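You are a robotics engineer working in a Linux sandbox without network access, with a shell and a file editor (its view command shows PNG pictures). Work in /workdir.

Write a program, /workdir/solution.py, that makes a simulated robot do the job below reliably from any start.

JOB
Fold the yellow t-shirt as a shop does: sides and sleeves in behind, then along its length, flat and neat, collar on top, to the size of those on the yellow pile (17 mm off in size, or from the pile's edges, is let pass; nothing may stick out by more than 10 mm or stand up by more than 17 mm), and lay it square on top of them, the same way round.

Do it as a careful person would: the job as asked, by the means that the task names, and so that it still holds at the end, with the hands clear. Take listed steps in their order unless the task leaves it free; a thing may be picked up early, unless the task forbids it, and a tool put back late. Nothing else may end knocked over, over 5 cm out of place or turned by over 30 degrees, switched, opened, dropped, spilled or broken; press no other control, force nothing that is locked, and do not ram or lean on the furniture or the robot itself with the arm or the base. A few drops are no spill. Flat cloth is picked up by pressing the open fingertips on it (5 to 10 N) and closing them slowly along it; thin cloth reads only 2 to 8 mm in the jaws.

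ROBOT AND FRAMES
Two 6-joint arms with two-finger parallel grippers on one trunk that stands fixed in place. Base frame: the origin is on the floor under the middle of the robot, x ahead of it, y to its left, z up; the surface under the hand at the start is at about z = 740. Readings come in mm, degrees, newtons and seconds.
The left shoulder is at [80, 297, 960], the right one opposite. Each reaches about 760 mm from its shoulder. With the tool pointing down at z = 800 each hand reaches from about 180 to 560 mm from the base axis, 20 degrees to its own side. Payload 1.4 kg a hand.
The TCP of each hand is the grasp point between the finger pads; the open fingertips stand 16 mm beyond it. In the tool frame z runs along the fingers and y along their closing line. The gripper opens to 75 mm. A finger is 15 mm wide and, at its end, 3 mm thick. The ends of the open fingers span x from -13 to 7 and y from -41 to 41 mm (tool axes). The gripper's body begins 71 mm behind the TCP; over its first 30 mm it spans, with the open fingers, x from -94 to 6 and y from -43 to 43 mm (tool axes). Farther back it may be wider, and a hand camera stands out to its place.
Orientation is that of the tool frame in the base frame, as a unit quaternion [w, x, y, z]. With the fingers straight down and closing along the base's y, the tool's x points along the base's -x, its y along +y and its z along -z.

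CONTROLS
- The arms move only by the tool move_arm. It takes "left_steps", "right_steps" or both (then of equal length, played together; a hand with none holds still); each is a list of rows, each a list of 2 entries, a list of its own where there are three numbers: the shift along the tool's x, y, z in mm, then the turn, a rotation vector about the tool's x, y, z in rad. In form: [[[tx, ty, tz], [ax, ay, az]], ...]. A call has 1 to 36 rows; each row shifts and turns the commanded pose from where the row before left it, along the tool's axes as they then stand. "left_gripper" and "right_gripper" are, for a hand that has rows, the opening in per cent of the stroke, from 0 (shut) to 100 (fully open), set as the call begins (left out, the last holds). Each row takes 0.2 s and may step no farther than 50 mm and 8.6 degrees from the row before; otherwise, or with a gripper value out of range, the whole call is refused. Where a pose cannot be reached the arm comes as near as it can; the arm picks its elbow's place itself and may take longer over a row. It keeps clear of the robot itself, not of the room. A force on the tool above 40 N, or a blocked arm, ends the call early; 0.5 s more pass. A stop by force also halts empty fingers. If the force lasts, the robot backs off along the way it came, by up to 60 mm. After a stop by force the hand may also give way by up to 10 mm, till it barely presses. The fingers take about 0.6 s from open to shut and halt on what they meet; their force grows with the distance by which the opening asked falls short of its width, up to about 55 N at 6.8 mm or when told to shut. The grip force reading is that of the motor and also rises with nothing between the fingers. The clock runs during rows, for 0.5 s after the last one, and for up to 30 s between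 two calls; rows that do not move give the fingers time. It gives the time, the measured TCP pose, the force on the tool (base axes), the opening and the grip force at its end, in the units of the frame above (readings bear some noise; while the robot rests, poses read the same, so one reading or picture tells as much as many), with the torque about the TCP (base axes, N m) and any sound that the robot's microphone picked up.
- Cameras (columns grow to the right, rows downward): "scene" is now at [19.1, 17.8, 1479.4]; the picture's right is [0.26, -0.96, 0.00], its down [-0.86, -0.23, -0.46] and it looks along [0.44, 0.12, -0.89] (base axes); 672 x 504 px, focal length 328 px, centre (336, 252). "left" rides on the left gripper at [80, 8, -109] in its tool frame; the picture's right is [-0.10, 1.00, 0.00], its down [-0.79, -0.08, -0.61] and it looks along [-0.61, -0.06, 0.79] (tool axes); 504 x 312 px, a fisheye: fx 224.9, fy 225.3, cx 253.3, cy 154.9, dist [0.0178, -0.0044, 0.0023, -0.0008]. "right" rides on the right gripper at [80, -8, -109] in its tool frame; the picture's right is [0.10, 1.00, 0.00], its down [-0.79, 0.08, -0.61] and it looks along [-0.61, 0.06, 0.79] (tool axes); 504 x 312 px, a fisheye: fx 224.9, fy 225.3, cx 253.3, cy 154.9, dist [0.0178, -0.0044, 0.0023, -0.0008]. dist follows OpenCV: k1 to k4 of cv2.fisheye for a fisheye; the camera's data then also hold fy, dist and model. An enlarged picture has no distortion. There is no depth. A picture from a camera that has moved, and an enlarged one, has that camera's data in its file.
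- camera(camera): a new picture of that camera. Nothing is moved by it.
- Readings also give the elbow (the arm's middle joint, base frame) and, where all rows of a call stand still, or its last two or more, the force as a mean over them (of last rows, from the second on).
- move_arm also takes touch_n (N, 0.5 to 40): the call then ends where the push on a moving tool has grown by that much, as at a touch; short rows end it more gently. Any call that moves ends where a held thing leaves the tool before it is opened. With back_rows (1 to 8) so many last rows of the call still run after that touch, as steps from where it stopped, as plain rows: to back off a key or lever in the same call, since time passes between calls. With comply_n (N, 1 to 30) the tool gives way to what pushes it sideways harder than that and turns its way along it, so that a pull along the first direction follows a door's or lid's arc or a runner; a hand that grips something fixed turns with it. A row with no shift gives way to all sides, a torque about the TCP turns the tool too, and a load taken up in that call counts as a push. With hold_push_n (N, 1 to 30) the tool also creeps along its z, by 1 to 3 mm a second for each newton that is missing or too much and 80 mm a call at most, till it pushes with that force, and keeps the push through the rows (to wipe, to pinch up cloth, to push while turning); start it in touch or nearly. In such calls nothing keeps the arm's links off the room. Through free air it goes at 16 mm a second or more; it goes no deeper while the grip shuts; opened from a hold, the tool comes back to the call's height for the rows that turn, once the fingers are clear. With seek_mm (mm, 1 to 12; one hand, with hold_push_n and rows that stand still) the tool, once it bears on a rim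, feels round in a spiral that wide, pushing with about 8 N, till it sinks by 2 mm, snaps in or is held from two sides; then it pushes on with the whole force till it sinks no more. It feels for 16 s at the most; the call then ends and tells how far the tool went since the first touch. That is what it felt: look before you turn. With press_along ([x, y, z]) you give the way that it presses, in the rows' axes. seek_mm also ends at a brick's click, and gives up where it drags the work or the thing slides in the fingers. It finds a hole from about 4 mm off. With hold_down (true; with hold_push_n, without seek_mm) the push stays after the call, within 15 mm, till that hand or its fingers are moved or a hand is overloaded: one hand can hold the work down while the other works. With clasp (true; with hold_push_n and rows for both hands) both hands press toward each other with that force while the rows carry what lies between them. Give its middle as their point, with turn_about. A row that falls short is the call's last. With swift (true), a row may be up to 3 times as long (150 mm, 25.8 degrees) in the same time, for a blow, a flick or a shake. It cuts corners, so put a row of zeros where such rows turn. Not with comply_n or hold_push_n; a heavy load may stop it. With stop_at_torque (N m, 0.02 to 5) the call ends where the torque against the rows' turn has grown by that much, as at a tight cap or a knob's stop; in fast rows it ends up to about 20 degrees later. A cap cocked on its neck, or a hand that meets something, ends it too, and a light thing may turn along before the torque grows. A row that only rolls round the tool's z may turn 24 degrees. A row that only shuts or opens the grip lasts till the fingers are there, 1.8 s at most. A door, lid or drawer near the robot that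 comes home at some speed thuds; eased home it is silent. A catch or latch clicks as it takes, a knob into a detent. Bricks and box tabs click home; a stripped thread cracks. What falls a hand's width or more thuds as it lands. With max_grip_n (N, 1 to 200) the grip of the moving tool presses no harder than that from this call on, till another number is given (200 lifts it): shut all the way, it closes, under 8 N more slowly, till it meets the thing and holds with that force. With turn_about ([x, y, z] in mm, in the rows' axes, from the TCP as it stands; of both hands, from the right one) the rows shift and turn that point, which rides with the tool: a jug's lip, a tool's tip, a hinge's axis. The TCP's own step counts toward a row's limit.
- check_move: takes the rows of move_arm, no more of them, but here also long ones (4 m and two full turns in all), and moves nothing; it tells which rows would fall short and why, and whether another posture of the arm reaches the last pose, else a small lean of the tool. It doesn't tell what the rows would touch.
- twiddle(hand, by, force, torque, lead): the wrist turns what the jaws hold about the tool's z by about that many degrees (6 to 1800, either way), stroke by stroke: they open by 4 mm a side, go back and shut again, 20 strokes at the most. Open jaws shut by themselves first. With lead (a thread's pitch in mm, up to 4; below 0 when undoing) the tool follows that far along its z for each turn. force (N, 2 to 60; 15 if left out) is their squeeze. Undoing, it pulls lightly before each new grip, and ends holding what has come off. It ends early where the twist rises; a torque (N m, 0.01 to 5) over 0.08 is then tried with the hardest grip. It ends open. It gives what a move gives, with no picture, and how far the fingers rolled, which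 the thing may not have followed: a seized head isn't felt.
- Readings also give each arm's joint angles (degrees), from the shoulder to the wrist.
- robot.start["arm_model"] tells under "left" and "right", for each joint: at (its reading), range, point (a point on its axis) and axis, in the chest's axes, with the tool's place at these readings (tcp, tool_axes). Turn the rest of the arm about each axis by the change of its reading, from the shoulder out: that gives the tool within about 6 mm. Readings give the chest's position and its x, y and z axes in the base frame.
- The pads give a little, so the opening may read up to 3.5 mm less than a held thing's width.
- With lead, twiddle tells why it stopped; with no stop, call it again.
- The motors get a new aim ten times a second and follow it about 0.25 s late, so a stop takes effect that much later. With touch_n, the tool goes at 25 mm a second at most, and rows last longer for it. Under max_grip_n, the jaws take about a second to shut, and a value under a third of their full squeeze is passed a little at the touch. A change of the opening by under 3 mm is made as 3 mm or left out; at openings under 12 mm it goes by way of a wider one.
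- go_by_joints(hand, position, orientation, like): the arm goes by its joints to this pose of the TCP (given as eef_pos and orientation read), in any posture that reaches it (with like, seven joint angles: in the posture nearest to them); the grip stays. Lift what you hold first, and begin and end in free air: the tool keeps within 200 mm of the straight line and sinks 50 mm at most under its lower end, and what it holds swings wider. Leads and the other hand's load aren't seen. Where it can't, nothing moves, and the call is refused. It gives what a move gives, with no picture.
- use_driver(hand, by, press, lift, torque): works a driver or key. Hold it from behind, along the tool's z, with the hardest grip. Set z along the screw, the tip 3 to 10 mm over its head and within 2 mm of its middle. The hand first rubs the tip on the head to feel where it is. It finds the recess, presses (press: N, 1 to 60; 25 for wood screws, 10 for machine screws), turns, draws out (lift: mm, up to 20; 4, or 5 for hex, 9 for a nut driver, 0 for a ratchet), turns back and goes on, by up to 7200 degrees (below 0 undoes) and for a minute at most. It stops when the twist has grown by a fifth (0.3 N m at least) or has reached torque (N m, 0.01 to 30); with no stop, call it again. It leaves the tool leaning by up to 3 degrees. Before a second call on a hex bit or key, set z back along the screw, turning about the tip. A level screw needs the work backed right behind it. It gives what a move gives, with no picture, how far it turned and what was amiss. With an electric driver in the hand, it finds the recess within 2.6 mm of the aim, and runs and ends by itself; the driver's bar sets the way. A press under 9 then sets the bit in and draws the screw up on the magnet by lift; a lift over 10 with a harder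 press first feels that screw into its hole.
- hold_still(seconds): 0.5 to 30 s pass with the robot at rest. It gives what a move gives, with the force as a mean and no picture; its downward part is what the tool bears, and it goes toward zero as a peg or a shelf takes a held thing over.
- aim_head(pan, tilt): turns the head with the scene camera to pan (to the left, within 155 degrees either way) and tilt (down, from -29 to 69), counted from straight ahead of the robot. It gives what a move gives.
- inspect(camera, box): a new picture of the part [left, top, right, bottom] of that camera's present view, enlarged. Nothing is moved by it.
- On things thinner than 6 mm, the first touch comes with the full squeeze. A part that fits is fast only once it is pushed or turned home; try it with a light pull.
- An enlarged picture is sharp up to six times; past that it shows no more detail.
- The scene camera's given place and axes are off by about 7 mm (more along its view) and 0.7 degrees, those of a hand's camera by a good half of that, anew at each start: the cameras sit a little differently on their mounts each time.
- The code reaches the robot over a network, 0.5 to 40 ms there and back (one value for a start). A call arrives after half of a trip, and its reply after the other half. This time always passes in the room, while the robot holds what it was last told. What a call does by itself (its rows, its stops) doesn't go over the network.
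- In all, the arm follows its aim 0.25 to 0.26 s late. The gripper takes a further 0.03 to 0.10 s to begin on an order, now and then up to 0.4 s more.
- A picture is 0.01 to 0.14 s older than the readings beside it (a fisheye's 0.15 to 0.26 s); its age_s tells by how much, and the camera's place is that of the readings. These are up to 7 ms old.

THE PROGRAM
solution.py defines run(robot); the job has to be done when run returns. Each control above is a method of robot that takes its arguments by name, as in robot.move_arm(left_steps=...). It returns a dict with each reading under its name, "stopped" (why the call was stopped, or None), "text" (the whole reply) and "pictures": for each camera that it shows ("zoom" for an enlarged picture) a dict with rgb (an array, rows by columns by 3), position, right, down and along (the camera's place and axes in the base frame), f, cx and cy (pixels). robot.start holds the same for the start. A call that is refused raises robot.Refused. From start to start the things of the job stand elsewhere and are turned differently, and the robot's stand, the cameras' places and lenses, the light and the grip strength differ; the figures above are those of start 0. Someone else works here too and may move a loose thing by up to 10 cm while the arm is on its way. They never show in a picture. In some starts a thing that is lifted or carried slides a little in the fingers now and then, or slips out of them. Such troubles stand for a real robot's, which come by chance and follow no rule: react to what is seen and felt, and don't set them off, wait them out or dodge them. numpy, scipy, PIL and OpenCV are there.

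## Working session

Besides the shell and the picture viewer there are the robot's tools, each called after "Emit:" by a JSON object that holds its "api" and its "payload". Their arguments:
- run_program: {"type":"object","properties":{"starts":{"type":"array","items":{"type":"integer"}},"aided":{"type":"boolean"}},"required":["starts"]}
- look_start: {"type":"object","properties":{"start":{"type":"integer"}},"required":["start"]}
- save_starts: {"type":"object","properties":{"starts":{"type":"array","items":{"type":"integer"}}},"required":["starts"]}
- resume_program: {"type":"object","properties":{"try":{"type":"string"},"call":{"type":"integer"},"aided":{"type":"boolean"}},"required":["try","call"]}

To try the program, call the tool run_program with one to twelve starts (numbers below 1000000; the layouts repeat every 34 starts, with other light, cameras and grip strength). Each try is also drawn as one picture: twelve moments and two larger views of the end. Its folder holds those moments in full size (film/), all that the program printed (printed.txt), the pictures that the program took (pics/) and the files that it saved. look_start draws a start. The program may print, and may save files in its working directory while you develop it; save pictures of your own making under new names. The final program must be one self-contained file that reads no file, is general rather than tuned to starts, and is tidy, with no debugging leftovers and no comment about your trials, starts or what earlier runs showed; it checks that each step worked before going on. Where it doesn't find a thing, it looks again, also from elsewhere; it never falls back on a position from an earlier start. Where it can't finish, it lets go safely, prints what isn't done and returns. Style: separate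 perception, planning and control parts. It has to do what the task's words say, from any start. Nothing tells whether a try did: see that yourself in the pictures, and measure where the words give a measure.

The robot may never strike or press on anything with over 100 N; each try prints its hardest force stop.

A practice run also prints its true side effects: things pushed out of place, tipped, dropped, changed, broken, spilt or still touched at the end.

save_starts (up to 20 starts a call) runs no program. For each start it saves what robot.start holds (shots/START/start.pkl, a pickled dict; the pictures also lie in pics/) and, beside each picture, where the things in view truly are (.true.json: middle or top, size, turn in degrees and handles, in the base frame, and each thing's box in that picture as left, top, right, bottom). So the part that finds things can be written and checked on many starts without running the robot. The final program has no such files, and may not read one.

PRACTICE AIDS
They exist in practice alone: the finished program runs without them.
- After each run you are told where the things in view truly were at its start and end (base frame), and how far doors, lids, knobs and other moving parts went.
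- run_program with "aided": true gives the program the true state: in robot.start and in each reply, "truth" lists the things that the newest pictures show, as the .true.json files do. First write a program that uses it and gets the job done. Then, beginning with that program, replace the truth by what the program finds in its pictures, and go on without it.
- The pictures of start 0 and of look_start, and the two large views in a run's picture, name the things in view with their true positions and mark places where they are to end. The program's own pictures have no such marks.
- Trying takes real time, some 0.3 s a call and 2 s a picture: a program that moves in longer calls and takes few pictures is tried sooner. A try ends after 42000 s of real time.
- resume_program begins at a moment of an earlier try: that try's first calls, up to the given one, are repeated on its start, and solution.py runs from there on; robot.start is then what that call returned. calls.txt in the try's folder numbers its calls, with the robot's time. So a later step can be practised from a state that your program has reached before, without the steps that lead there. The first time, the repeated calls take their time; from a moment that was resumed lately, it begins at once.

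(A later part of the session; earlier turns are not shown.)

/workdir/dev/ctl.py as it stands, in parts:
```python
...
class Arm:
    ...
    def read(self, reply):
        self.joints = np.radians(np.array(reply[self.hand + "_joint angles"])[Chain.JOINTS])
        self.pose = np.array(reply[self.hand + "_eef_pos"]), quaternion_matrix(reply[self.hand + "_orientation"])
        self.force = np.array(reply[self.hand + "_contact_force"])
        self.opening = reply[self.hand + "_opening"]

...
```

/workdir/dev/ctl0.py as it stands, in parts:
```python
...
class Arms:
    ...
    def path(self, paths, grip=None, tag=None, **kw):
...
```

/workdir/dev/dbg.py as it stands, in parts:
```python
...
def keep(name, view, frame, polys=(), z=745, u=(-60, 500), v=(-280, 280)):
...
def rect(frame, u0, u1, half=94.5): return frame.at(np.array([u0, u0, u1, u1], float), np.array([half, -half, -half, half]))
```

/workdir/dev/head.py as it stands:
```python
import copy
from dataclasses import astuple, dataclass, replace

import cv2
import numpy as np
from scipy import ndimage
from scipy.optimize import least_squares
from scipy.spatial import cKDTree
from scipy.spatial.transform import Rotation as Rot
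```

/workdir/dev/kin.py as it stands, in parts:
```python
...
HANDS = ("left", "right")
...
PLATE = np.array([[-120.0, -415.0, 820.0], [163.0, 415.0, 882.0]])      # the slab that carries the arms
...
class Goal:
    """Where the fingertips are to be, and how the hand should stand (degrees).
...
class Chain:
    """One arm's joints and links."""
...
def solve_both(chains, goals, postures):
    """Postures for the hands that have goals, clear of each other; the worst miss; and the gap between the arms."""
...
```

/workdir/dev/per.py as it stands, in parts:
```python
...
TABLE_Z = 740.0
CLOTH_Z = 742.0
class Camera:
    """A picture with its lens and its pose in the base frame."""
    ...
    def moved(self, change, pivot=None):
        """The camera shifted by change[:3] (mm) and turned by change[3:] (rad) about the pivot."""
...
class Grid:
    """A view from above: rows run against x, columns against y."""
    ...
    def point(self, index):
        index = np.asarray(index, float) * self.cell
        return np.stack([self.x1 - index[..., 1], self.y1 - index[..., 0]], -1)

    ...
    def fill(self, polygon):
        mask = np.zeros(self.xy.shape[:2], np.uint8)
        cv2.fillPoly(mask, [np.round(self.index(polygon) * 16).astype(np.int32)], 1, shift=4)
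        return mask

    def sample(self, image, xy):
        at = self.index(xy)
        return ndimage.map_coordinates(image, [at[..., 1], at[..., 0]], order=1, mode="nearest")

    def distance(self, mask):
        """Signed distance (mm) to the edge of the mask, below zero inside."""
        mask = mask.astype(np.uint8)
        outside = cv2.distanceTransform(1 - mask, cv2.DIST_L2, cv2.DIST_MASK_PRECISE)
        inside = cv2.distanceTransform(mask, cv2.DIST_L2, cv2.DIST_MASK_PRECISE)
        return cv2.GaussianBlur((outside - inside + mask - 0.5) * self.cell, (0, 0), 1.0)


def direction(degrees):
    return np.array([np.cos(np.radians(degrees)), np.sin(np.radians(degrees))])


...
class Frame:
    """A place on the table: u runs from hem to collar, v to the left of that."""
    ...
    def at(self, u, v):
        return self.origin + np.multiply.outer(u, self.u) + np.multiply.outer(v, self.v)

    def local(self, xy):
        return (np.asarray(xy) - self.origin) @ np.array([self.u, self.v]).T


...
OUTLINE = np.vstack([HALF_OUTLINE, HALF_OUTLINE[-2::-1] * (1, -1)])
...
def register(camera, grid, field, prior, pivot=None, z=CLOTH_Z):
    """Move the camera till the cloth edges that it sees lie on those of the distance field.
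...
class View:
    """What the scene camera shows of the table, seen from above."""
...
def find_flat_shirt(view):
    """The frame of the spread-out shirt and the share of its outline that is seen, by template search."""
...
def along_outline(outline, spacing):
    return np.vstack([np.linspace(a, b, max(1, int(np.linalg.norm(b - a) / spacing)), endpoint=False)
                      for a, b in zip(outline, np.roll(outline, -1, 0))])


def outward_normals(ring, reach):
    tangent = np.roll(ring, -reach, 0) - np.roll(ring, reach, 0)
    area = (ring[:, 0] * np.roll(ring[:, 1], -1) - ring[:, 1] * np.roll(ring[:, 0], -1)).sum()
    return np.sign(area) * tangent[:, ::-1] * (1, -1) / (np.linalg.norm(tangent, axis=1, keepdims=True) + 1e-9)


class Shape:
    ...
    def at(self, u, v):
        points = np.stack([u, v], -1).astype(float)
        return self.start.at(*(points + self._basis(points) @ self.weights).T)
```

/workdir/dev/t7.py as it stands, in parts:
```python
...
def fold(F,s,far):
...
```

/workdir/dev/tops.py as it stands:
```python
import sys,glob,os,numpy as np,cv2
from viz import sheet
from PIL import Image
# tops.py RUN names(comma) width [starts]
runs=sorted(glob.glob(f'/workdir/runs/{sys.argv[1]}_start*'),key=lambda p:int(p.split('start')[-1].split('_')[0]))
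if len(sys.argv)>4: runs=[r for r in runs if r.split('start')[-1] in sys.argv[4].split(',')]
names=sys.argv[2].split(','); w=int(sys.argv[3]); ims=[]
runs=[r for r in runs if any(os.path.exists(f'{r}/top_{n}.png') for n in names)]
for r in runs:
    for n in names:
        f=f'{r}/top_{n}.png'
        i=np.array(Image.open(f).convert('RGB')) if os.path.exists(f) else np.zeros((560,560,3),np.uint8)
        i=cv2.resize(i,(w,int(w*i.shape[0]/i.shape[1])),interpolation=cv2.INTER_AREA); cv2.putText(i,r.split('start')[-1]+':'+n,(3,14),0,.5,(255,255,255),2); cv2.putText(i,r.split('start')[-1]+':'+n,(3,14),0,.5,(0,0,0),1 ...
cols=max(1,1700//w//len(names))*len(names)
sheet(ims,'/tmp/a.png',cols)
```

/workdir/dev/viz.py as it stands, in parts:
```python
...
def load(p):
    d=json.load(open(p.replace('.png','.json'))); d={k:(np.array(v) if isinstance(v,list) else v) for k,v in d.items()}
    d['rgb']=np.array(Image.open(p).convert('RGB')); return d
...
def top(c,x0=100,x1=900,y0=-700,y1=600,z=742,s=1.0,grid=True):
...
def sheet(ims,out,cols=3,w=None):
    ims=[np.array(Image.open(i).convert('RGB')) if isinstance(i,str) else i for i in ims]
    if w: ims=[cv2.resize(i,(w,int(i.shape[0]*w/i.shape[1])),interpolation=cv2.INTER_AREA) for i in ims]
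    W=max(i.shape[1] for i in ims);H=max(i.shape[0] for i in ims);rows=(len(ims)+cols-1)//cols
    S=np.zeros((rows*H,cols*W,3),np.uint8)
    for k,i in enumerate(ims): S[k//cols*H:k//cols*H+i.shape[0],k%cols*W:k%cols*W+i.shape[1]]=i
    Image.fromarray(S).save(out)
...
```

View /tmp/a.png

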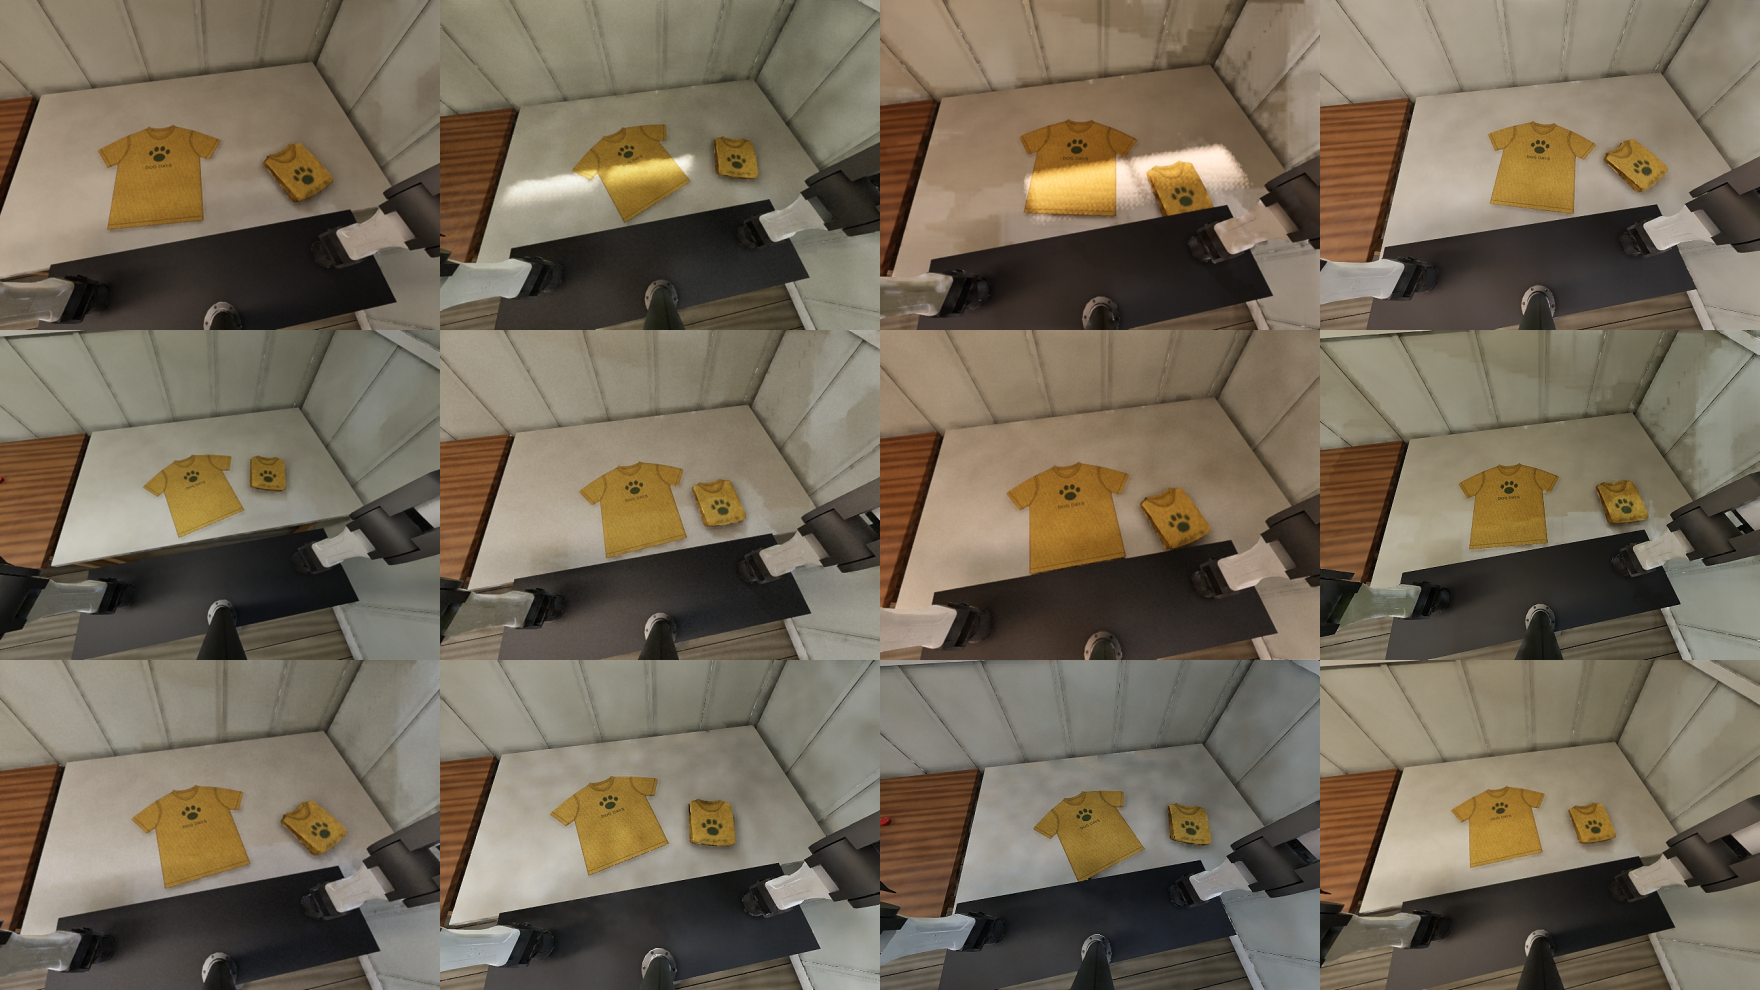

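```bash
cd /workdir/dev; python3 - <<'E'
from viz import *
ims=[]
for s in (39,371,150,224):
    f=sorted(glob.glob(f'/workdir/runs/011_start{s}/pics/*scene.png'))[-1]
    ims.append(top(load(f),50,1050,-950,-100,740,2.0))
sheet(ims,'/tmp/a.png',4)
E
```

```text
(no output)
```

View /tmp/a.png

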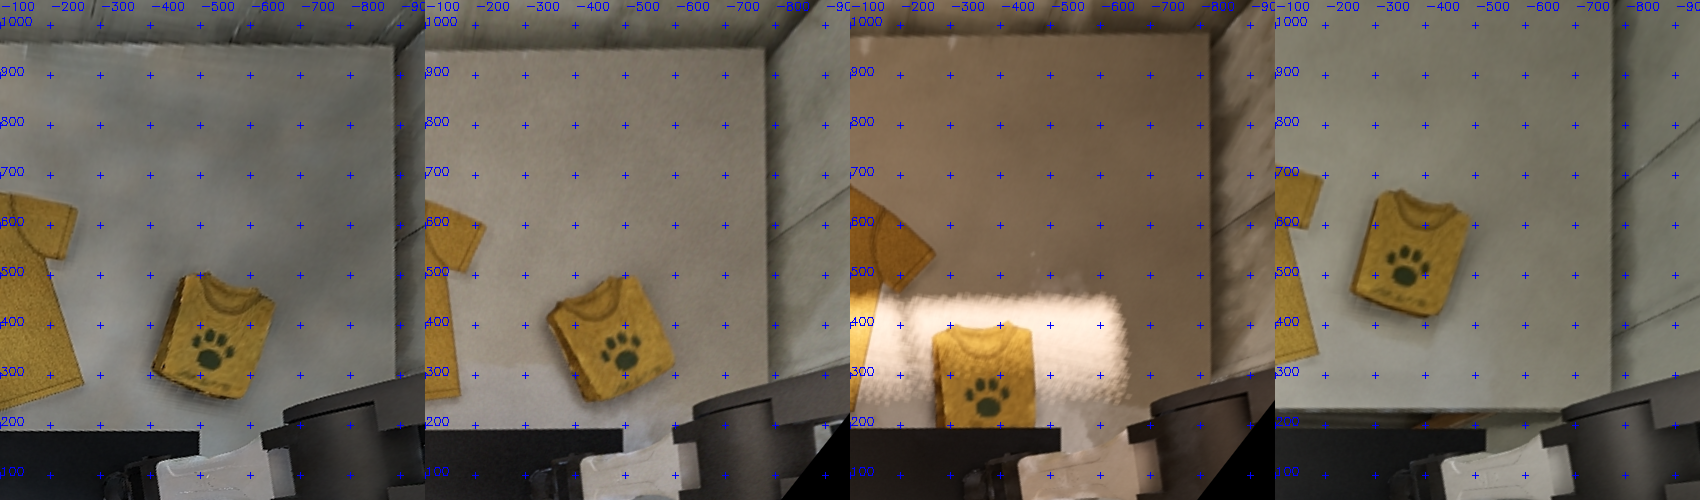

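```bash
cd /workdir/dev; python3 tops.py 011 2,3 420 0,39,150,187,298,335
```

```text
(no output)
```

View /tmp/a.png

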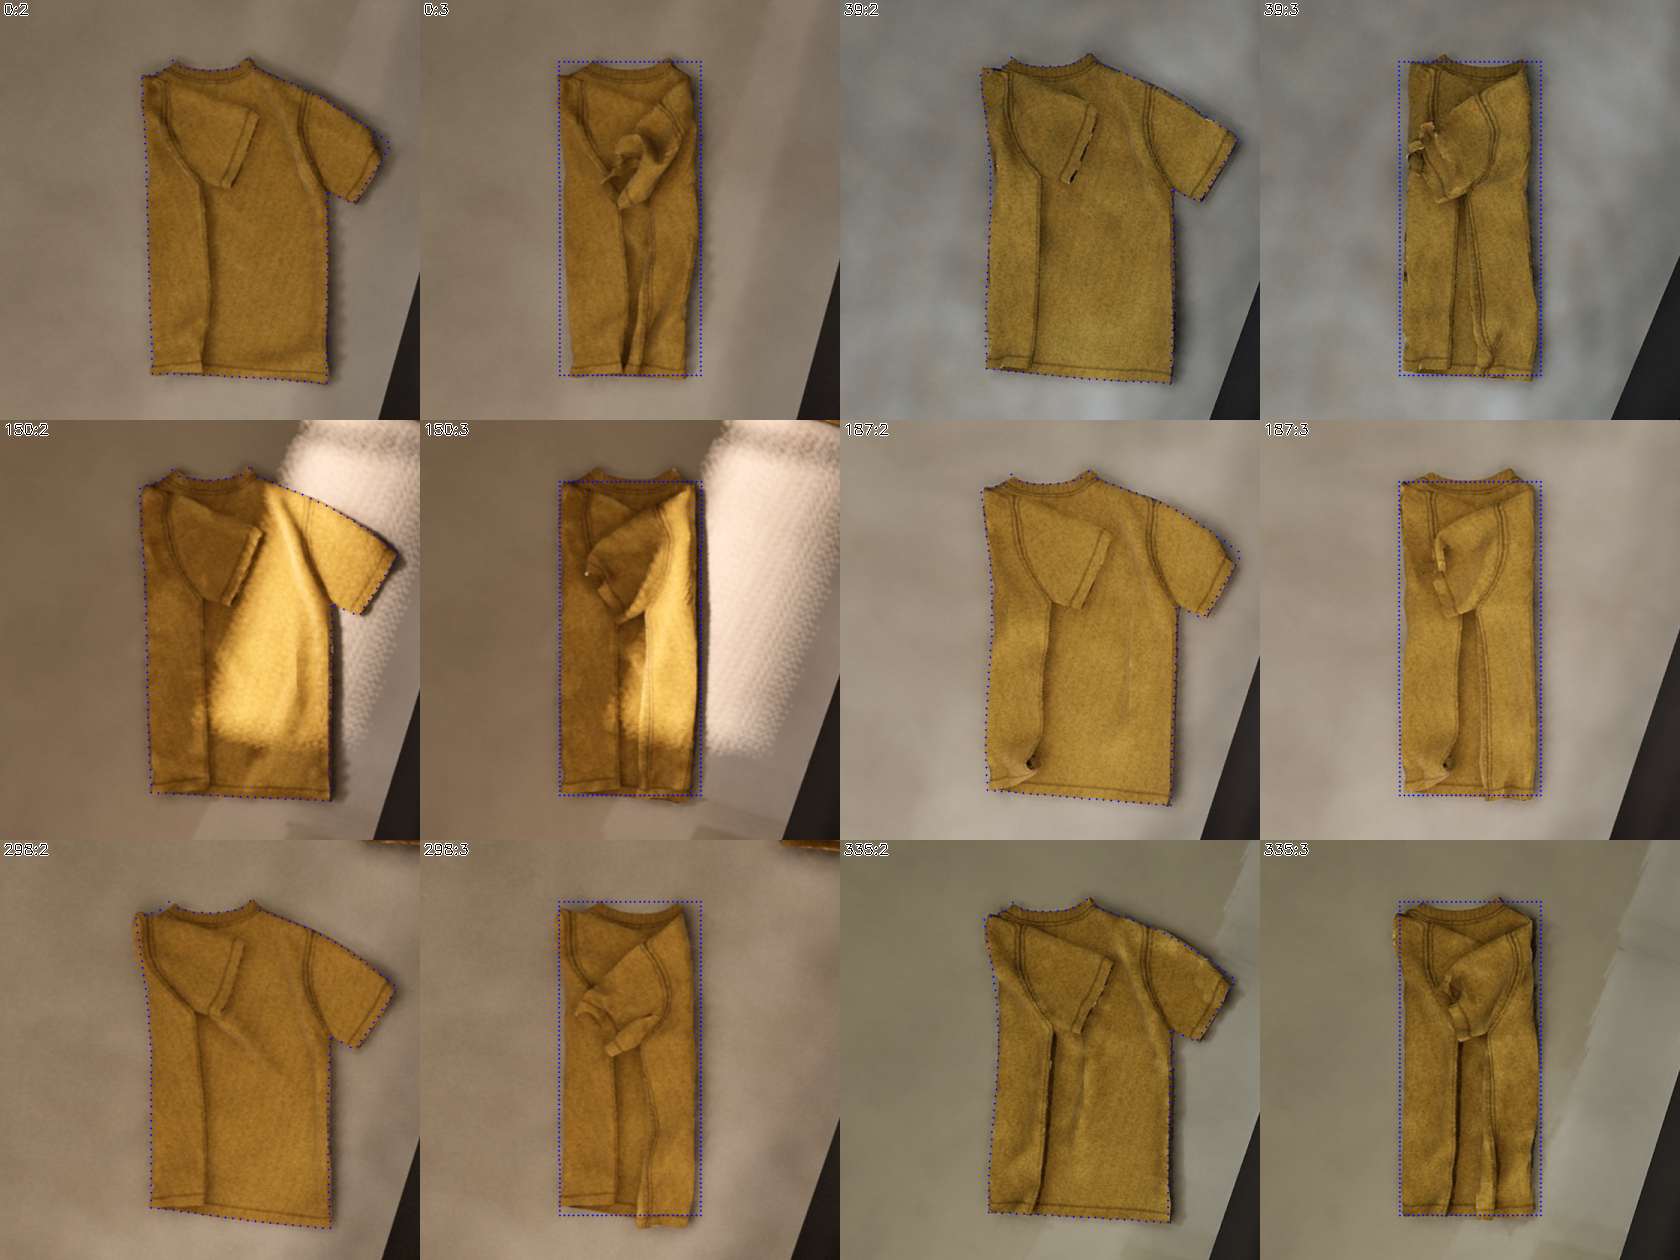

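```bash
cd /workdir/dev; python3 tops.py 011 3 420 76,113,261,371; grep -h "TRUTH" ../runs/011_start{76,113,261,371,150,187}/log.txt | grep -o "top_z': [0-9.]*" | tr '\n' ' '; grep -A14 -E "^2:" ../runs/011_start150/log.txt | cut -c1-220
```

```text
top_z': 748 top_z': 765 top_z': 1098 top_z': 761 top_z': 781 top_z': 936 top_z': 815 top_z': 814 top_z': 816 top_z': 830 top_z': 846 top_z': 844 top_z': 750 top_z': 774 top_z': 1091 top_z': 775 top_z': 782 top_z': 944 top_z': 804 top_z': 799 top_z': 798 top_z': 798 top_z': 798 top_z': 798 top_z': 750 top_z': 765 top_z': 1106 top_z': 766 top_z': 783 top_z': 941 top_z': 793 top_z': 815 top_z': 830 top_z': 848 top_z': 824 top_z': 826 top_z': 748 top_z': 767 top_z': 1100 top_z': 770 top_z': 782 top_z': 935 top_z': 794 top_z': 802 top_z': 832 top_z': 851 top_z': 822 top_z': 821 top_z': 748 top_z': 764 top_z': 1095 top_z': 761 top_z': 766 top_z': 937 top_z': 782 top_z': 790 top_z': 818 top_z': 837 top_z': 849 top_z': 851 top_z': 748 top_z': 760 top_z': 1092 top_z': 774 top_z': 773 top_z': 921 top_z': 798 top_z': 779 top_z': 810 top_z': 829 top_z': 817 top_z': 818 2: shift [-1.1 15.2] 0.5 share 1.00 strain 0.4
  far edge [80. 82. 84. 83. 84. 86. 87. 88. 95. 93.]
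  left sees: change [ 4.9 -0.6 -0.2] [-0.3 -0.5  0.6] share 0.94 n 560 surprise 13
  right sees: change [ 1.4 -7.7 -0.4] [-0.8 -0.1 -1.1] share 0.90 n 458 surprise 10
[press] t=74.2 real=905 gap=122
    l tip=[272.4 247.5 741.3] e=[-7.9  3.1 13.3] h/l/t=-71/6/-1 F=[-5.4 -0.2 30.7] o=40.0
    r tip=[285.5 -73.1 744.1] e=[-3.1 -1.8 16.1] h/l/t=106/7/0 F=[-4.  -1.6 19.2] o=39.8
[shut] t=76.6 real=972 gap=119
    l tip=[291.5 252.3 741.6] e=[11.2  7.9 13.6] h/l/t=-71/6/4 F=[-4.2  0.6 29.1] o=3.1
    r tip=[301.7 -65.8 743.9] e=[13.2  5.4 15.9] h/l/t=106/8/-3 F=[-2.5 -1.  20.2] o=3.1
  landed {'left': array([11.2,  7.9, -0.4]), 'right': array([13.2,  5.4,  1.9])}
  got {'left': array([   5.1, -132.3]), 'right': array([ 311.5, -218.3])}
[laid] t=81.5 real=1120 gap=123
    l tip=[374.2 281.6 757.9] e=[-5.6  1.4 -2.1] h/l/t=-73/7/-0 F=[-0.6  0.2  1.5] o=2.9
    r tip=[524.6   6.6 758.2] e=[ 1.4  2.5 -1.8] h/l/t=108/15/-5 F=[-2.4 -2.   0.9] o=3.1
```

View /tmp/a.png

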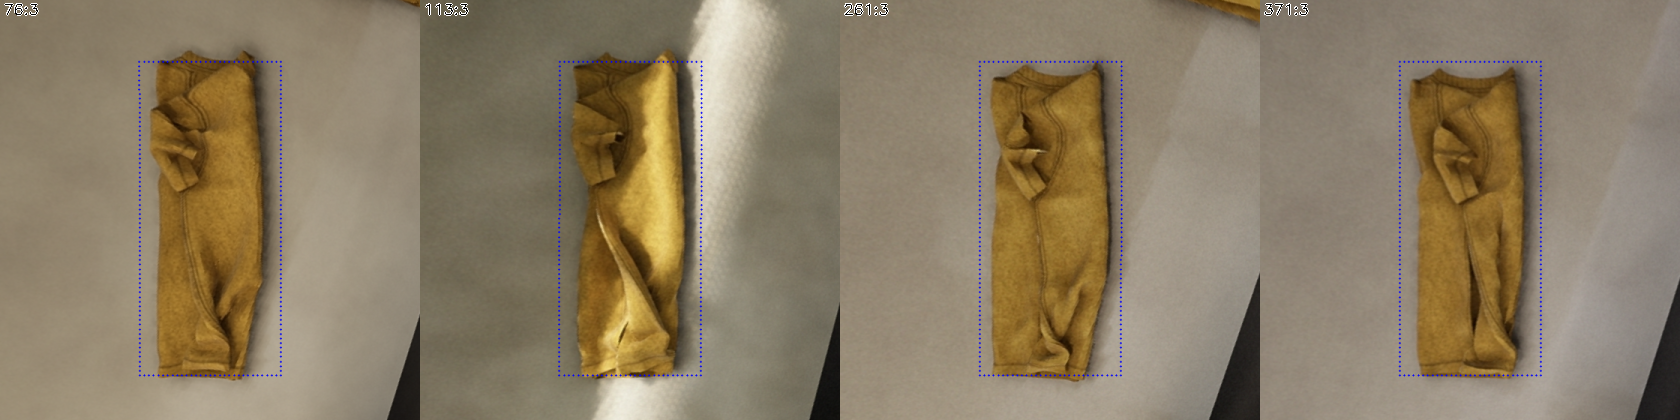

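```bash
cd /workdir/dev; cat t10.py | head -8; cat > per2.py <<'E'

PILE_LENGTH, PILE_WIDTH, PILE_Z = 229.0, 189.0, 782.0
# Half the outline of a folded shirt, (u, v) in mm from the middle of its fold.
HALF_FOLDED = np.array([(0, 0), (0, 80), (4, 90), (14, 94.5), (205, 94.5), (213, 90), (222, 64), (229, 54), (220, 40), (215, 0)])
FOLDED = np.vstack([HALF_FOLDED, HALF_FOLDED[-2:0:-1] * (1, -1)])


def centred(middle, angle, length):
    return Frame(np.asarray(middle, float) - length / 2 * direction(angle), angle)


def match_outline(grid, evidence, outline, angles):
    """The frame in which the outline holds most of the evidence and has least of it around."""
    step, size, middle = 4, 60, outline[:, 0].max() / 2
    coarse = cv2.resize(evidence.astype(np.float32), None, fx=1 / step, fy=1 / step, interpolation=cv2.INTER_AREA)
    coarse = cv2.copyMakeBorder(coarse, size, size, size, size, cv2.BORDER_CONSTANT, value=-0.5)
    best = (-np.inf,)
    for angle in angles:
        shape = Frame((0, 0), angle).at(outline[:, 0] - middle, outline[:, 1])
        body = np.zeros((2 * size + 1, 2 * size + 1), np.uint8)
        cv2.fillPoly(body, [np.round(size - shape[:, ::-1] / (grid.cell * step)).astype(np.int32)], 1)
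        rim = cv2.dilate(body, np.ones((7, 7), np.uint8)) - body
        _, score, _, place = cv2.minMaxLoc(cv2.matchTemplate(coarse, body - rim.astype(np.float32), cv2.TM_CCORR))
        best = max(best, (score, angle, place))
    _, angle, place = best
    return centred(grid.point((np.array(place) + 0.5) * step), angle, 2 * middle)


def seen_at(camera, xy, z, plane):
    """Where points at height z appear in a top view that is drawn for the height of the plane."""
    foot, height = camera.position[:2], camera.position[2]
    return foot + (xy - foot) * (height - plane) / (height - z)


def find_pile(view, shirt):
    """The frame of the pile's top shirt and the share of its outline that is seen; the shirt's polygon is left out."""
    grid, camera, top = view.grid, view.cameras[-1], PILE_Z - 4
    mask = view.mask(top)
    unknown = cv2.dilate(grid.fill(seen_at(camera, shirt, CLOTH_Z, top)), np.ones((9, 9), np.uint8)) > 0
    unknown |= grid.fill(seen_at(camera, PLATE_TOP, PLATE[1, 2], top)) > 0
    frame = match_outline(grid, np.where(unknown, -0.1, mask - 0.5), FOLDED, range(-90, 90, 4))
    field, points = grid.distance(mask & ~unknown), along_outline(FOLDED, 4)
    facing = ((camera.position[:2] - frame.at(*points.T)) * (outward_normals(points, 3) @ [frame.u, frame.v])).sum(1) > 0
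    clear = grid.sample(grid.distance(unknown), frame.at(*points.T)) > 20

    def gaps(x):
        edge = Frame(x[:2], x[2]).at(*points.T)
        edge[facing] = seen_at(camera, edge[facing], TABLE_Z + 4, top)
        return (grid.sample(field, edge) * np.where(facing, 0.3, 1.0))[clear]

    x = np.r_[frame.origin, frame.angle]
    for width in (12, 3):
        x = least_squares(gaps, x, loss="cauchy", f_scale=width, x_scale=[1, 1, 0.4]).x
    return Frame(x[:2], x[2]), float((np.abs(gaps(x)) < 6).mean())


PLATE_TOP = np.array([(-120, -415), (163, -415), (163, 415), (-120, 415)], float)
E
cat > t15.py <<'E'
import glob,json,os,sys
os.chdir('/tmp'); exec(''.join(open('/workdir/dev/'+f).read() for f in 'head.py per.py kin.py ctl.py dbg.py per2.py'.split()))
sys.path.insert(0,'/workdir/dev'); from viz import load,sheet
ims=[]
for r in sorted(glob.glob('/workdir/runs/011_*')):
    s=int(r.split('start')[-1]); f=sorted(glob.glob(r+'/pics/*scene.png'))[-1]
    view=View([Camera(load(f))]); F,sh=find_flat_shirt(view); Q,share=find_pile(view,F.at(*OUTLINE.T))
    log=open(r+'/log.txt').read() if os.path.exists(r+'/log.txt') else ''
    p=[l for l in log.split('\n') if l.startswith('pile')]
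    print(s,Q.origin,round(Q.angle,1),round(share,2),p)
    keep('x',view,Q,[Q.at(*FOLDED.T)],z=778,u=(-50,280),v=(-140,140)); ims.append(cv2.imread('top_x.png')[...,::-1])
sheet(ims,'/tmp/a.png',6)
E
python3 t15.py
```

```text
exec(open('t2.py').read().split("if __name__")[0]+open('kin.py').read())
st=pickle.load(open('../shots/0/start.pkl','rb'))
C={h:Chain(st,h) for h in HANDS}
if __name__=='__main__':
  B,FREE=pickle.load(open('coll.pkl','rb'))
  for s in range(34):
    F=trueframe(json.load(open(f'../shots/{s}/pics/000_scene.true.json'))['things'])
    txt=f'{s:2d} {F.origin.round()} {F.angle:4.0f} '
0 [ 241.9 -404.8] 20.8 0.85 ['pile [ 259.4 -409.2] 20.0']
113 [ 298.  -402.7] -15.9 0.7 ['pile [ 299.5 -408.5] -17.0']
150 [ 160.3 -353.5] 2.4 1.0 ['pile [ 160.7 -357. ] 3.0']
187 [ 265.8 -537.4] 26.6 0.82 ['pile [ 269.9 -539.8] 28.0']
224 [ 406.9 -312.4] -17.2 0.66 []
261 [ 232.  -318.5] -0.8 0.66 ['pile [ 248.6 -333. ] 2.0']
298 [ 174.3 -357.9] 12.6 0.96 ['pile [ 196.9 -359.7] 14.0']
335 [ 215.1 -429.9] -5.3 0.59 ['pile [ 222.5 -451. ] -1.0']
371 [ 255.5 -495.3] 25.4 0.28 ['pile [ 261.1 -522.2] 26.0']
376 [ 293.  -265.5] -13.7 0.79 []
39 [ 250.5 -462.8] -18.4 0.68 ['pile [ 261.1 -490.6] -18.0']
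76 [ 282.4 -340.5] 1.6 0.82 ['pile [ 281.5 -349. ] 0.0']
```

View /tmp/a.png

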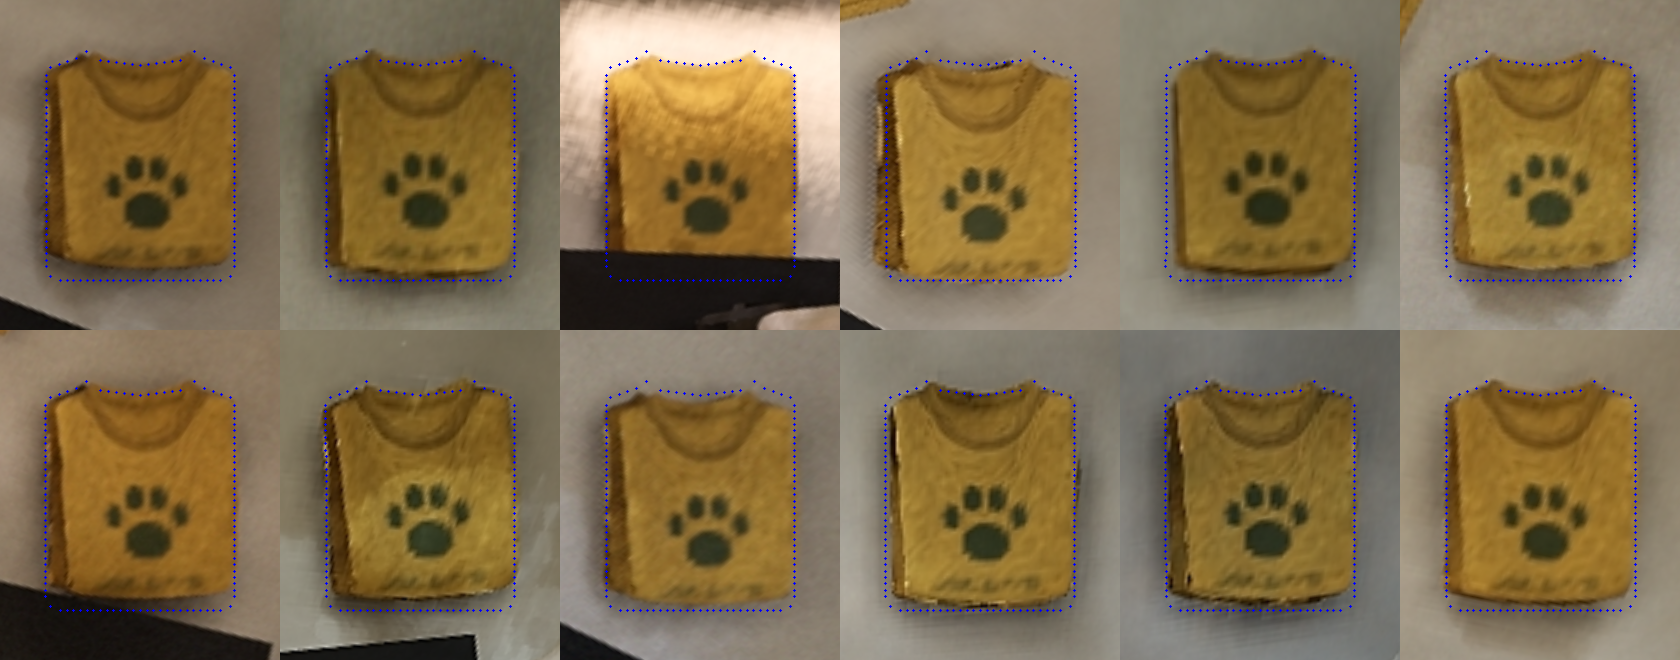

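```bash
cd /workdir/dev; python3 - <<'E'
import json
t=json.load(open('/workdir/shots/0/pics/000_scene.true.json'))
print(json.dumps(t)[:1800])
E
cat t2.py | head -14; ls ../runs/011_start0 ../runs/011_start0/film
```

```text
{"time_s": 0.0, "things": [{"name": "yellow t-shirt", "centre": [487.0, 161.0, 742.0], "corners": [[243.0, 13.0, 742.0], [581.0, -100.0, 743.0], [621.0, 403.0, 743.0], [270.0, 345.0, 742.0]], "top_z": 748.0, "own_corners": [[270.0, 345.0, 742.0], [243.0, 13.0, 742.0], [581.0, -100.0, 743.0], [621.0, 403.0, 743.0]], "lies_open": 1.0, "neck": [689.0, 145.0, 742.0], "box": [238, 157, 413, 319]}, {"name": "folded yellow t-shirt", "centre": [367.0, -370.0, 771.0], "size": [189.0, 229.0, 21.0], "yaw": -70.0, "tilt": 0, "foot_top_z": [761.0, 782.0], "box": [495, 261, 601, 359]}, {"name": "folded yellow t-shirt", "centre": [375.0, -361.0, 750.0], "size": [189.0, 229.0, 21.0], "yaw": -72.0, "tilt": 0, "foot_top_z": [738.0, 762.0], "box": [489, 264, 540, 357]}]}
exec(open('head.py').read()+open('per.py').read())
from viz import load,sheet
import json,pickle
np.set_printoptions(precision=1,suppress=True,linewidth=170)
def trueframe(t):
    t=[x for x in t if 'own_corners' in x][0]; c=np.array(t['own_corners'])[:,:2]; v=(c[0]-c[1])+(c[3]-c[2]); 
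    return Frame(c[:2].mean(0),np.degrees(np.arctan2(v[1],v[0]))-90)
if __name__=='__main__':
    G=Grid(); C=[];res=[]
    for s in range(34):
        F=trueframe(json.load(open(f'../shots/{s}/pics/000_scene.true.json'))['things'])
        fld=G.distance(G.fill(F.at(*OUTLINE.T)))
        c=Camera(load(f'../shots/{s}/pics/000_scene.png'))
        m,pts=register(c,G,fld,[8,8,15,.012,.012,.012])
../runs/011_start0:
calls.txt
film
film.png
log.txt
pics
printed.txt
solution.py
top_0.png
top_1.png
top_2.png
top_3.png
top_4.png
top_5.png

../runs/011_start0/film:
00_0s.png
01_6s.png
02_26s.png
03_38s.png
04_53s.png
05_69s.png
06_88s.png
07_101s.png
08_116s.png
09_130s.png
10_156s.png
11_174s.png
```

```bash
cd /workdir/dev; cat > t16.py <<'E'
import glob,json,os,sys
os.chdir('/tmp'); exec(''.join(open('/workdir/dev/'+f).read() for f in 'head.py per.py kin.py ctl.py dbg.py per2.py'.split()))
sys.path.insert(0,'/workdir/dev'); from viz import load,sheet
def trueframe(t):
    t=[x for x in t if 'own_corners' in x][0]; c=np.array(t['own_corners'])[:,:2]; v=(c[0]-c[1])+(c[3]-c[2]); 
    return Frame(c[:2].mean(0),np.degrees(np.arctan2(v[1],v[0]))-90)
acc={z:[] for z in (790,782,774,766)}; G=Grid()
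for r in sorted(glob.glob('/workdir/runs/011_*')):
    s=int(r.split('start')[-1]); f=sorted(glob.glob(r+'/pics/*scene.png'))[-1]
    T=json.load(open(f'/workdir/shots/{s%34}/pics/000_scene.true.json'))['things']; F=trueframe(T); p=T[1]
    c=Camera(load(f)); ch,_,share,n=register(c,G,G.distance(G.fill(F.at(*OUTLINE.T))),np.diag(np.array([7,7,10,.012,.012,.012])**2))
    c=c.moved(ch); Q=centred(p['centre'][:2],p['yaw']+90,229); view=View([c]); print(s,ch[:3],np.degrees(ch[3:]),share, end=' ')
    Q2,sh=find_pile(view,F.at(*OUTLINE.T)); print(Q.local(Q2.origin),round(Q2.angle-Q.angle,1))
    for z in acc:
        keep('x',view,Q,[rect(Q,0,229)],z=z,u=(-50,280),v=(-140,140)); acc[z].append(cv2.imread('top_x.png')[...,::-1])
sheet([cv2.resize(np.mean(v,0).astype(np.uint8),None,fx=1.5,fy=1.5) for v in acc.values()],'/tmp/a.png',4)
E
python3 t16.py
```

```text
0 [ 0.3 -1.6 11.2] [ 0.5 -0.  -0.1] 1.0 [-10.2   8. ] 0.6Traceback (most recent call last):
  File "/workdir/dev/t16.py", line 10, in <module>
    T=json.load(open(f'/workdir/shots/{s%34}/pics/000_scene.true.json'))['things']; F=trueframe(T); p=T[1]
                                                                                                      ~^^^
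IndexError: list index out of range
```

View /tmp/a.png

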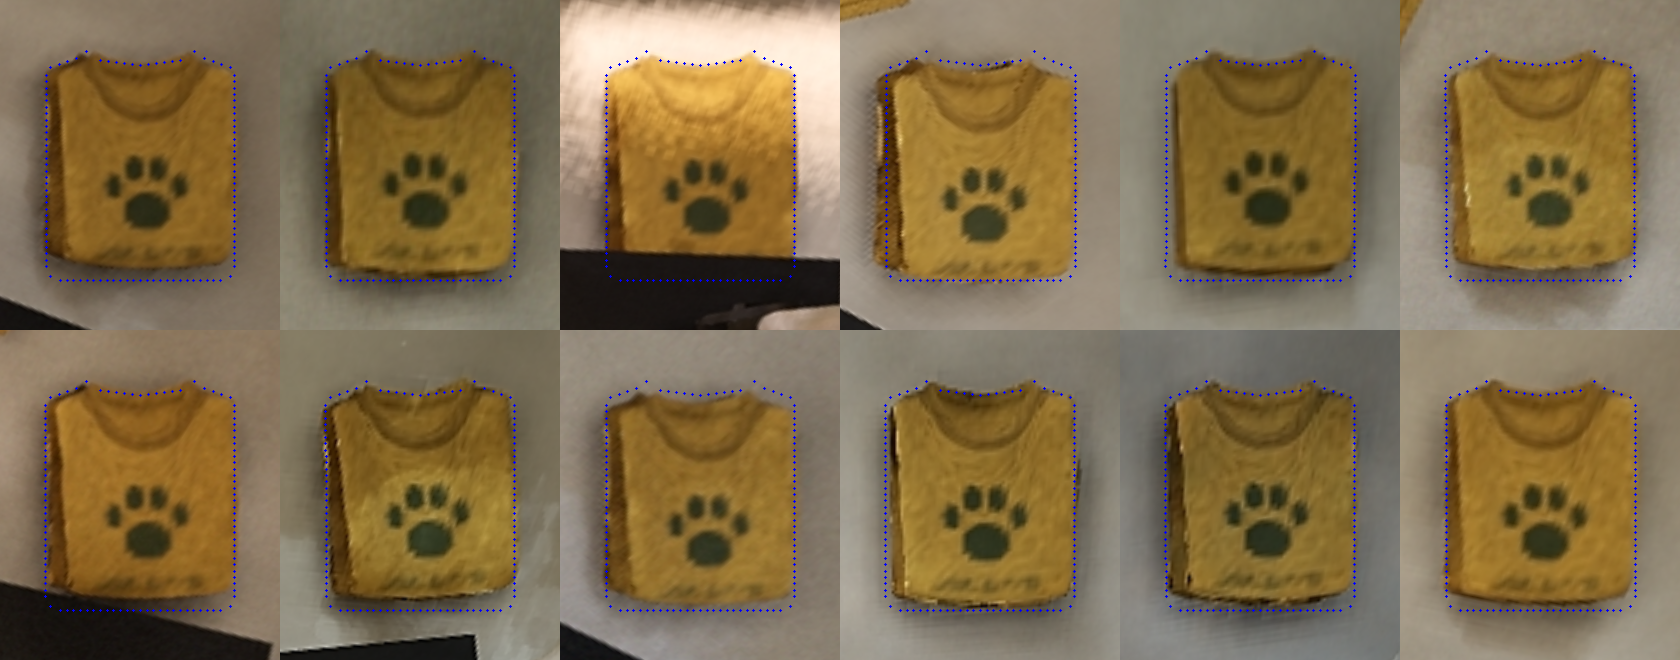

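```bash
cd /workdir/dev; sed -i "s/F=trueframe(T); p=T\[1\]/F=trueframe(T)\n    if len(T)<3: continue\n    p=T[1]/" t16.py; python3 t16.py
```

```text
0 [ 0.3 -1.6 11.2] [ 0.5 -0.  -0.1] 1.0 [-10.2   8. ] 0.6
150 [-0.2 -1.3 -0.9] [ 0.3  0.4 -0.1] 1.0 [-8.8 10.6] -1.0
187 [ 2.7 -0.6 -2.2] [-0.1  0.8  1. ] 0.9620991253644315 [ 1.7 10.8] 0.2
224 [-5.9  3.8 13. ] [0.4 0.3 0.1] 1.0 [-15.9   6.9] -1.2
261 [-1.8  0.8 15.4] [0.2 0.2 0.3] 0.9809104258443465 [-11.3   7.8] -0.2
298 [ 0.9  1.5 11. ] [ 0.5 -0.1  0.4] 1.0 [-10.1   7.8] -0.5
335 [-4.6  0.1 12.8] [0.3 0.4 0.2] 1.0 [-12.3  13.8] -1.2
371 [-5.4 -0.6 21.8] [-0.1  0.2 -0.4] 1.0 [2.4 8.3] -0.3
376 [-0.9 -1.7  0.2] [-0.   0.6 -0. ] 1.0 [-12.8   8.4] -0.8
39 [ 2.3 -2.9 -0.4] [-0.7  0.2 -0.2] 1.0 [-13.2   5.5] 0.0
76 [-0.4 -2.3 -2. ] [-0.1  0.5 -0.8] 1.0 [-12.4   6.9] -0.7
```

View /tmp/a.png

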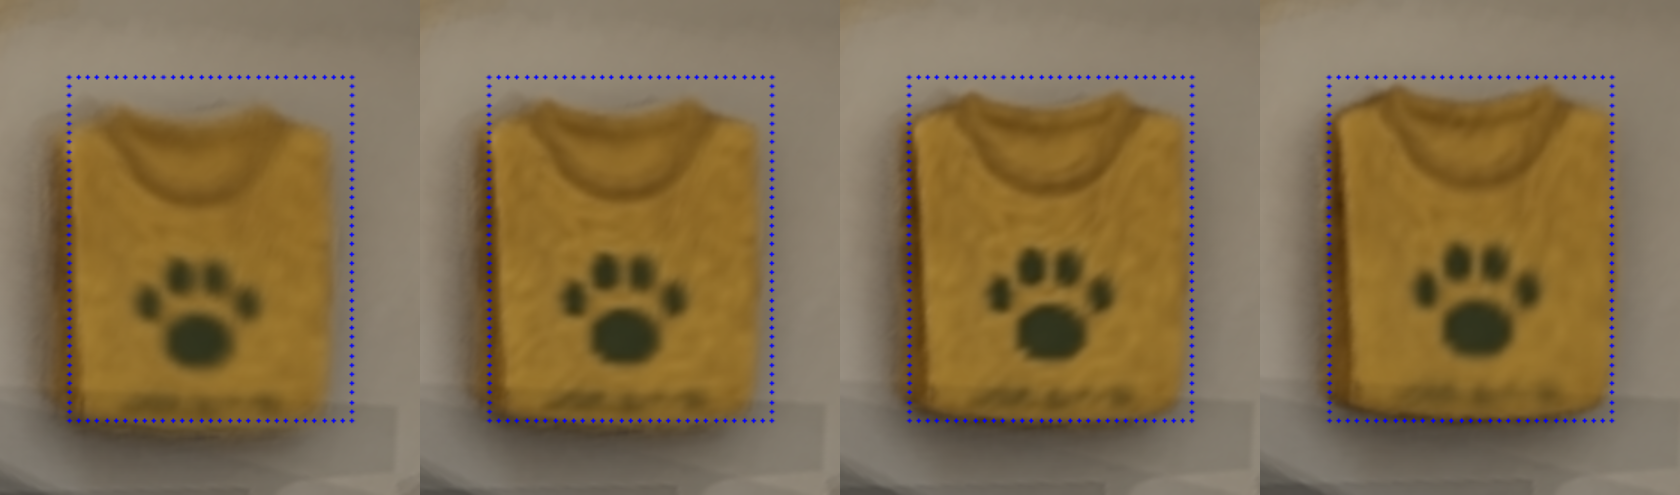

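```bash
cd /workdir/dev
python3 - <<'E'
s=open('per2.py').read()
s=s.replace("229.0, 189.0, 782.0","229.0, 189.0, 775.0").replace("[(0, 0), (0, 80), (4, 90), (14, 94.5), (205, 94.5), (213, 90), (222, 64), (229, 54), (220, 40), (215, 0)]","[(0, 0), (1, 50), (9, 85), (25, 91), (200, 91), (204, 88), (213, 62), (221, 50), (214, 38), (210, 0)]").replace("PILE_Z - 4","PILE_Z - 7")
open('per2.py','w').write(s)
E
python3 t16.py | cut -c1-100 | awk '{print $1, $(NF-3),$(NF-2),$(NF-1),$NF}'
cat > t17.py <<'E'
import glob,json,os,sys,pickle
os.chdir('/tmp'); exec(''.join(open('/workdir/dev/'+f).read() for f in 'head.py per.py kin.py ctl.py dbg.py per2.py'.split()))
st=pickle.load(open('/workdir/shots/0/start.pkl','rb')); C={h:Chain(st,h) for h in HANDS}
def pair(mid,ang,z,span=150,leans=(40,0),slack=.5):
    v=direction(ang+90)
    return {h:Goal(np.r_[mid+s*span/2*v,z],ang-90,l,slack=slack) for h,s,l in zip(HANDS,(1,-1),leans)}
def test(route):
    q={};worst=0;gap=99;out=[]
    for g in route:
        q,m,gp=solve_both(C,g,q); out.append(m); gap=min(gap,gp)
    return out,gap
if __name__=='__main__':
  for d in (-10,5,20,35,50):
    print('dir',d)
    for x in (300,340,380,420,460):
        row=''
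        for y in (-150,-190,-230,-270,-310):
            Q=centred((x,y),d,221)
            r=[pair(Q.at(u,0),d,PILE_Z+z) for u,z in ((250,330),(67,320),(0,210),(100,170),(200,25),(245,25))]
            o,gap=test(r); row+=f' | {max(o):4.0f}@{int(np.argmax(o))} g{gap:3.0f}'
        print(x,row)
E
python3 t17.py
```

```text
0 0.3 -2. ] 0.4
150 [ 2.7 -0.2] -0.4
187 [ 1.1 -1.7] 0.4
224 [ 0.1 -1.8] -0.4
261 [ 0.6 -0.5] -0.4
298 1.0 [-0. -2.1] -0.4
335 1.0 [-0. 2.8] -0.9
371 1.3 -4. ] -0.1
376 0.9 -0. ] -0.2
39 [ 1.6 -4.2] 0.2
76 [ 0.8 -6.7] 1.5
dir -10
300  |   14@1 g 40 |   19@1 g 39 |   20@2 g 37 |   18@1 g 34 |   15@1 g 37
340  |    9@1 g 42 |   12@1 g 38 |   14@1 g 38 |   14@1 g 38 |   12@1 g 35
380  |    8@0 g 42 |    9@0 g 41 |   11@0 g 37 |   12@0 g 35 |   15@0 g 38
420  |    9@0 g 42 |   11@0 g 45 |   13@0 g 47 |   16@0 g 49 |   22@0 g 53
460  |   13@0 g 47 |   15@0 g 51 |   18@0 g 55 |   24@0 g 60 |  856@0 g 53
dir 5
300  |   15@1 g 38 |   17@1 g 38 |   16@1 g 37 |   13@1 g 37 |   11@1 g 35
340  |   11@1 g 38 |   12@1 g 38 |   12@1 g 38 |   11@0 g 38 |   10@0 g 37
380  |   12@0 g 38 |   13@0 g 38 |   13@0 g 38 |   13@0 g 38 |   12@0 g 35
420  |   14@0 g 38 |   15@0 g 38 |   16@0 g 38 |   16@0 g 34 |   15@0 g 38
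460  |   17@0 g 38 |   19@0 g 38 |   21@0 g 37 |   21@0 g 38 |   26@0 g 38
dir 20
300  |   14@1 g 36 |   13@1 g 37 |   11@1 g 37 |   10@1 g 35 |   12@2 g 34
340  |   13@0 g 36 |   12@0 g 36 |   11@0 g 36 |   11@1 g 36 |   11@0 g 36
380  |   15@0 g 35 |   14@0 g 35 |   12@0 g 35 |   12@0 g 35 |   23@0 g 37
420  |   19@0 g 35 |   17@0 g 35 |   15@0 g 35 |   29@0 g 36 |   45@0 g 37
460  |   25@0 g 35 |   20@0 g 35 |   25@0 g 36 |   49@0 g 36 |   63@0 g 36
dir 35
300  |   12@0 g 37 |   11@1 g 37 |   11@0 g 35 |   13@2 g 35 |   40@3 g 35
340  |   13@0 g 35 |   11@0 g 36 |   12@0 g 35 |   16@0 g 34 |   18@0 g 36
380  |   14@0 g 37 |   21@0 g 37 |   28@0 g 36 |   32@0 g 38 |   35@0 g 37
420  |   25@0 g 37 |   38@0 g 35 |   47@0 g 34 |   58@0 g 36 |   83@0 g 37
460  |   23@0 g 34 |   41@0 g 36 |   61@0 g 36 |   88@0 g 38 |  140@0 g 36
dir 50
300  |   12@0 g 34 |   12@0 g 34 |   40@3 g 35 |   39@3 g 35 |   37@3 g 36
340  |   24@0 g 37 |   23@0 g 37 |   21@0 g 35 |   17@0 g 36 |   30@2 g 34
380  |   41@0 g 35 |   42@0 g 36 |   42@0 g 37 |   35@0 g 37 |   30@0 g 37
420  |   54@0 g 34 |   74@0 g 38 |   99@0 g 35 |  121@0 g 35 |  133@0 g 37
460  |   52@1 g 38 |  338@0 g 34 |  388@0 g 38 |  209@0 g 38 |  347@0 g 36
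```

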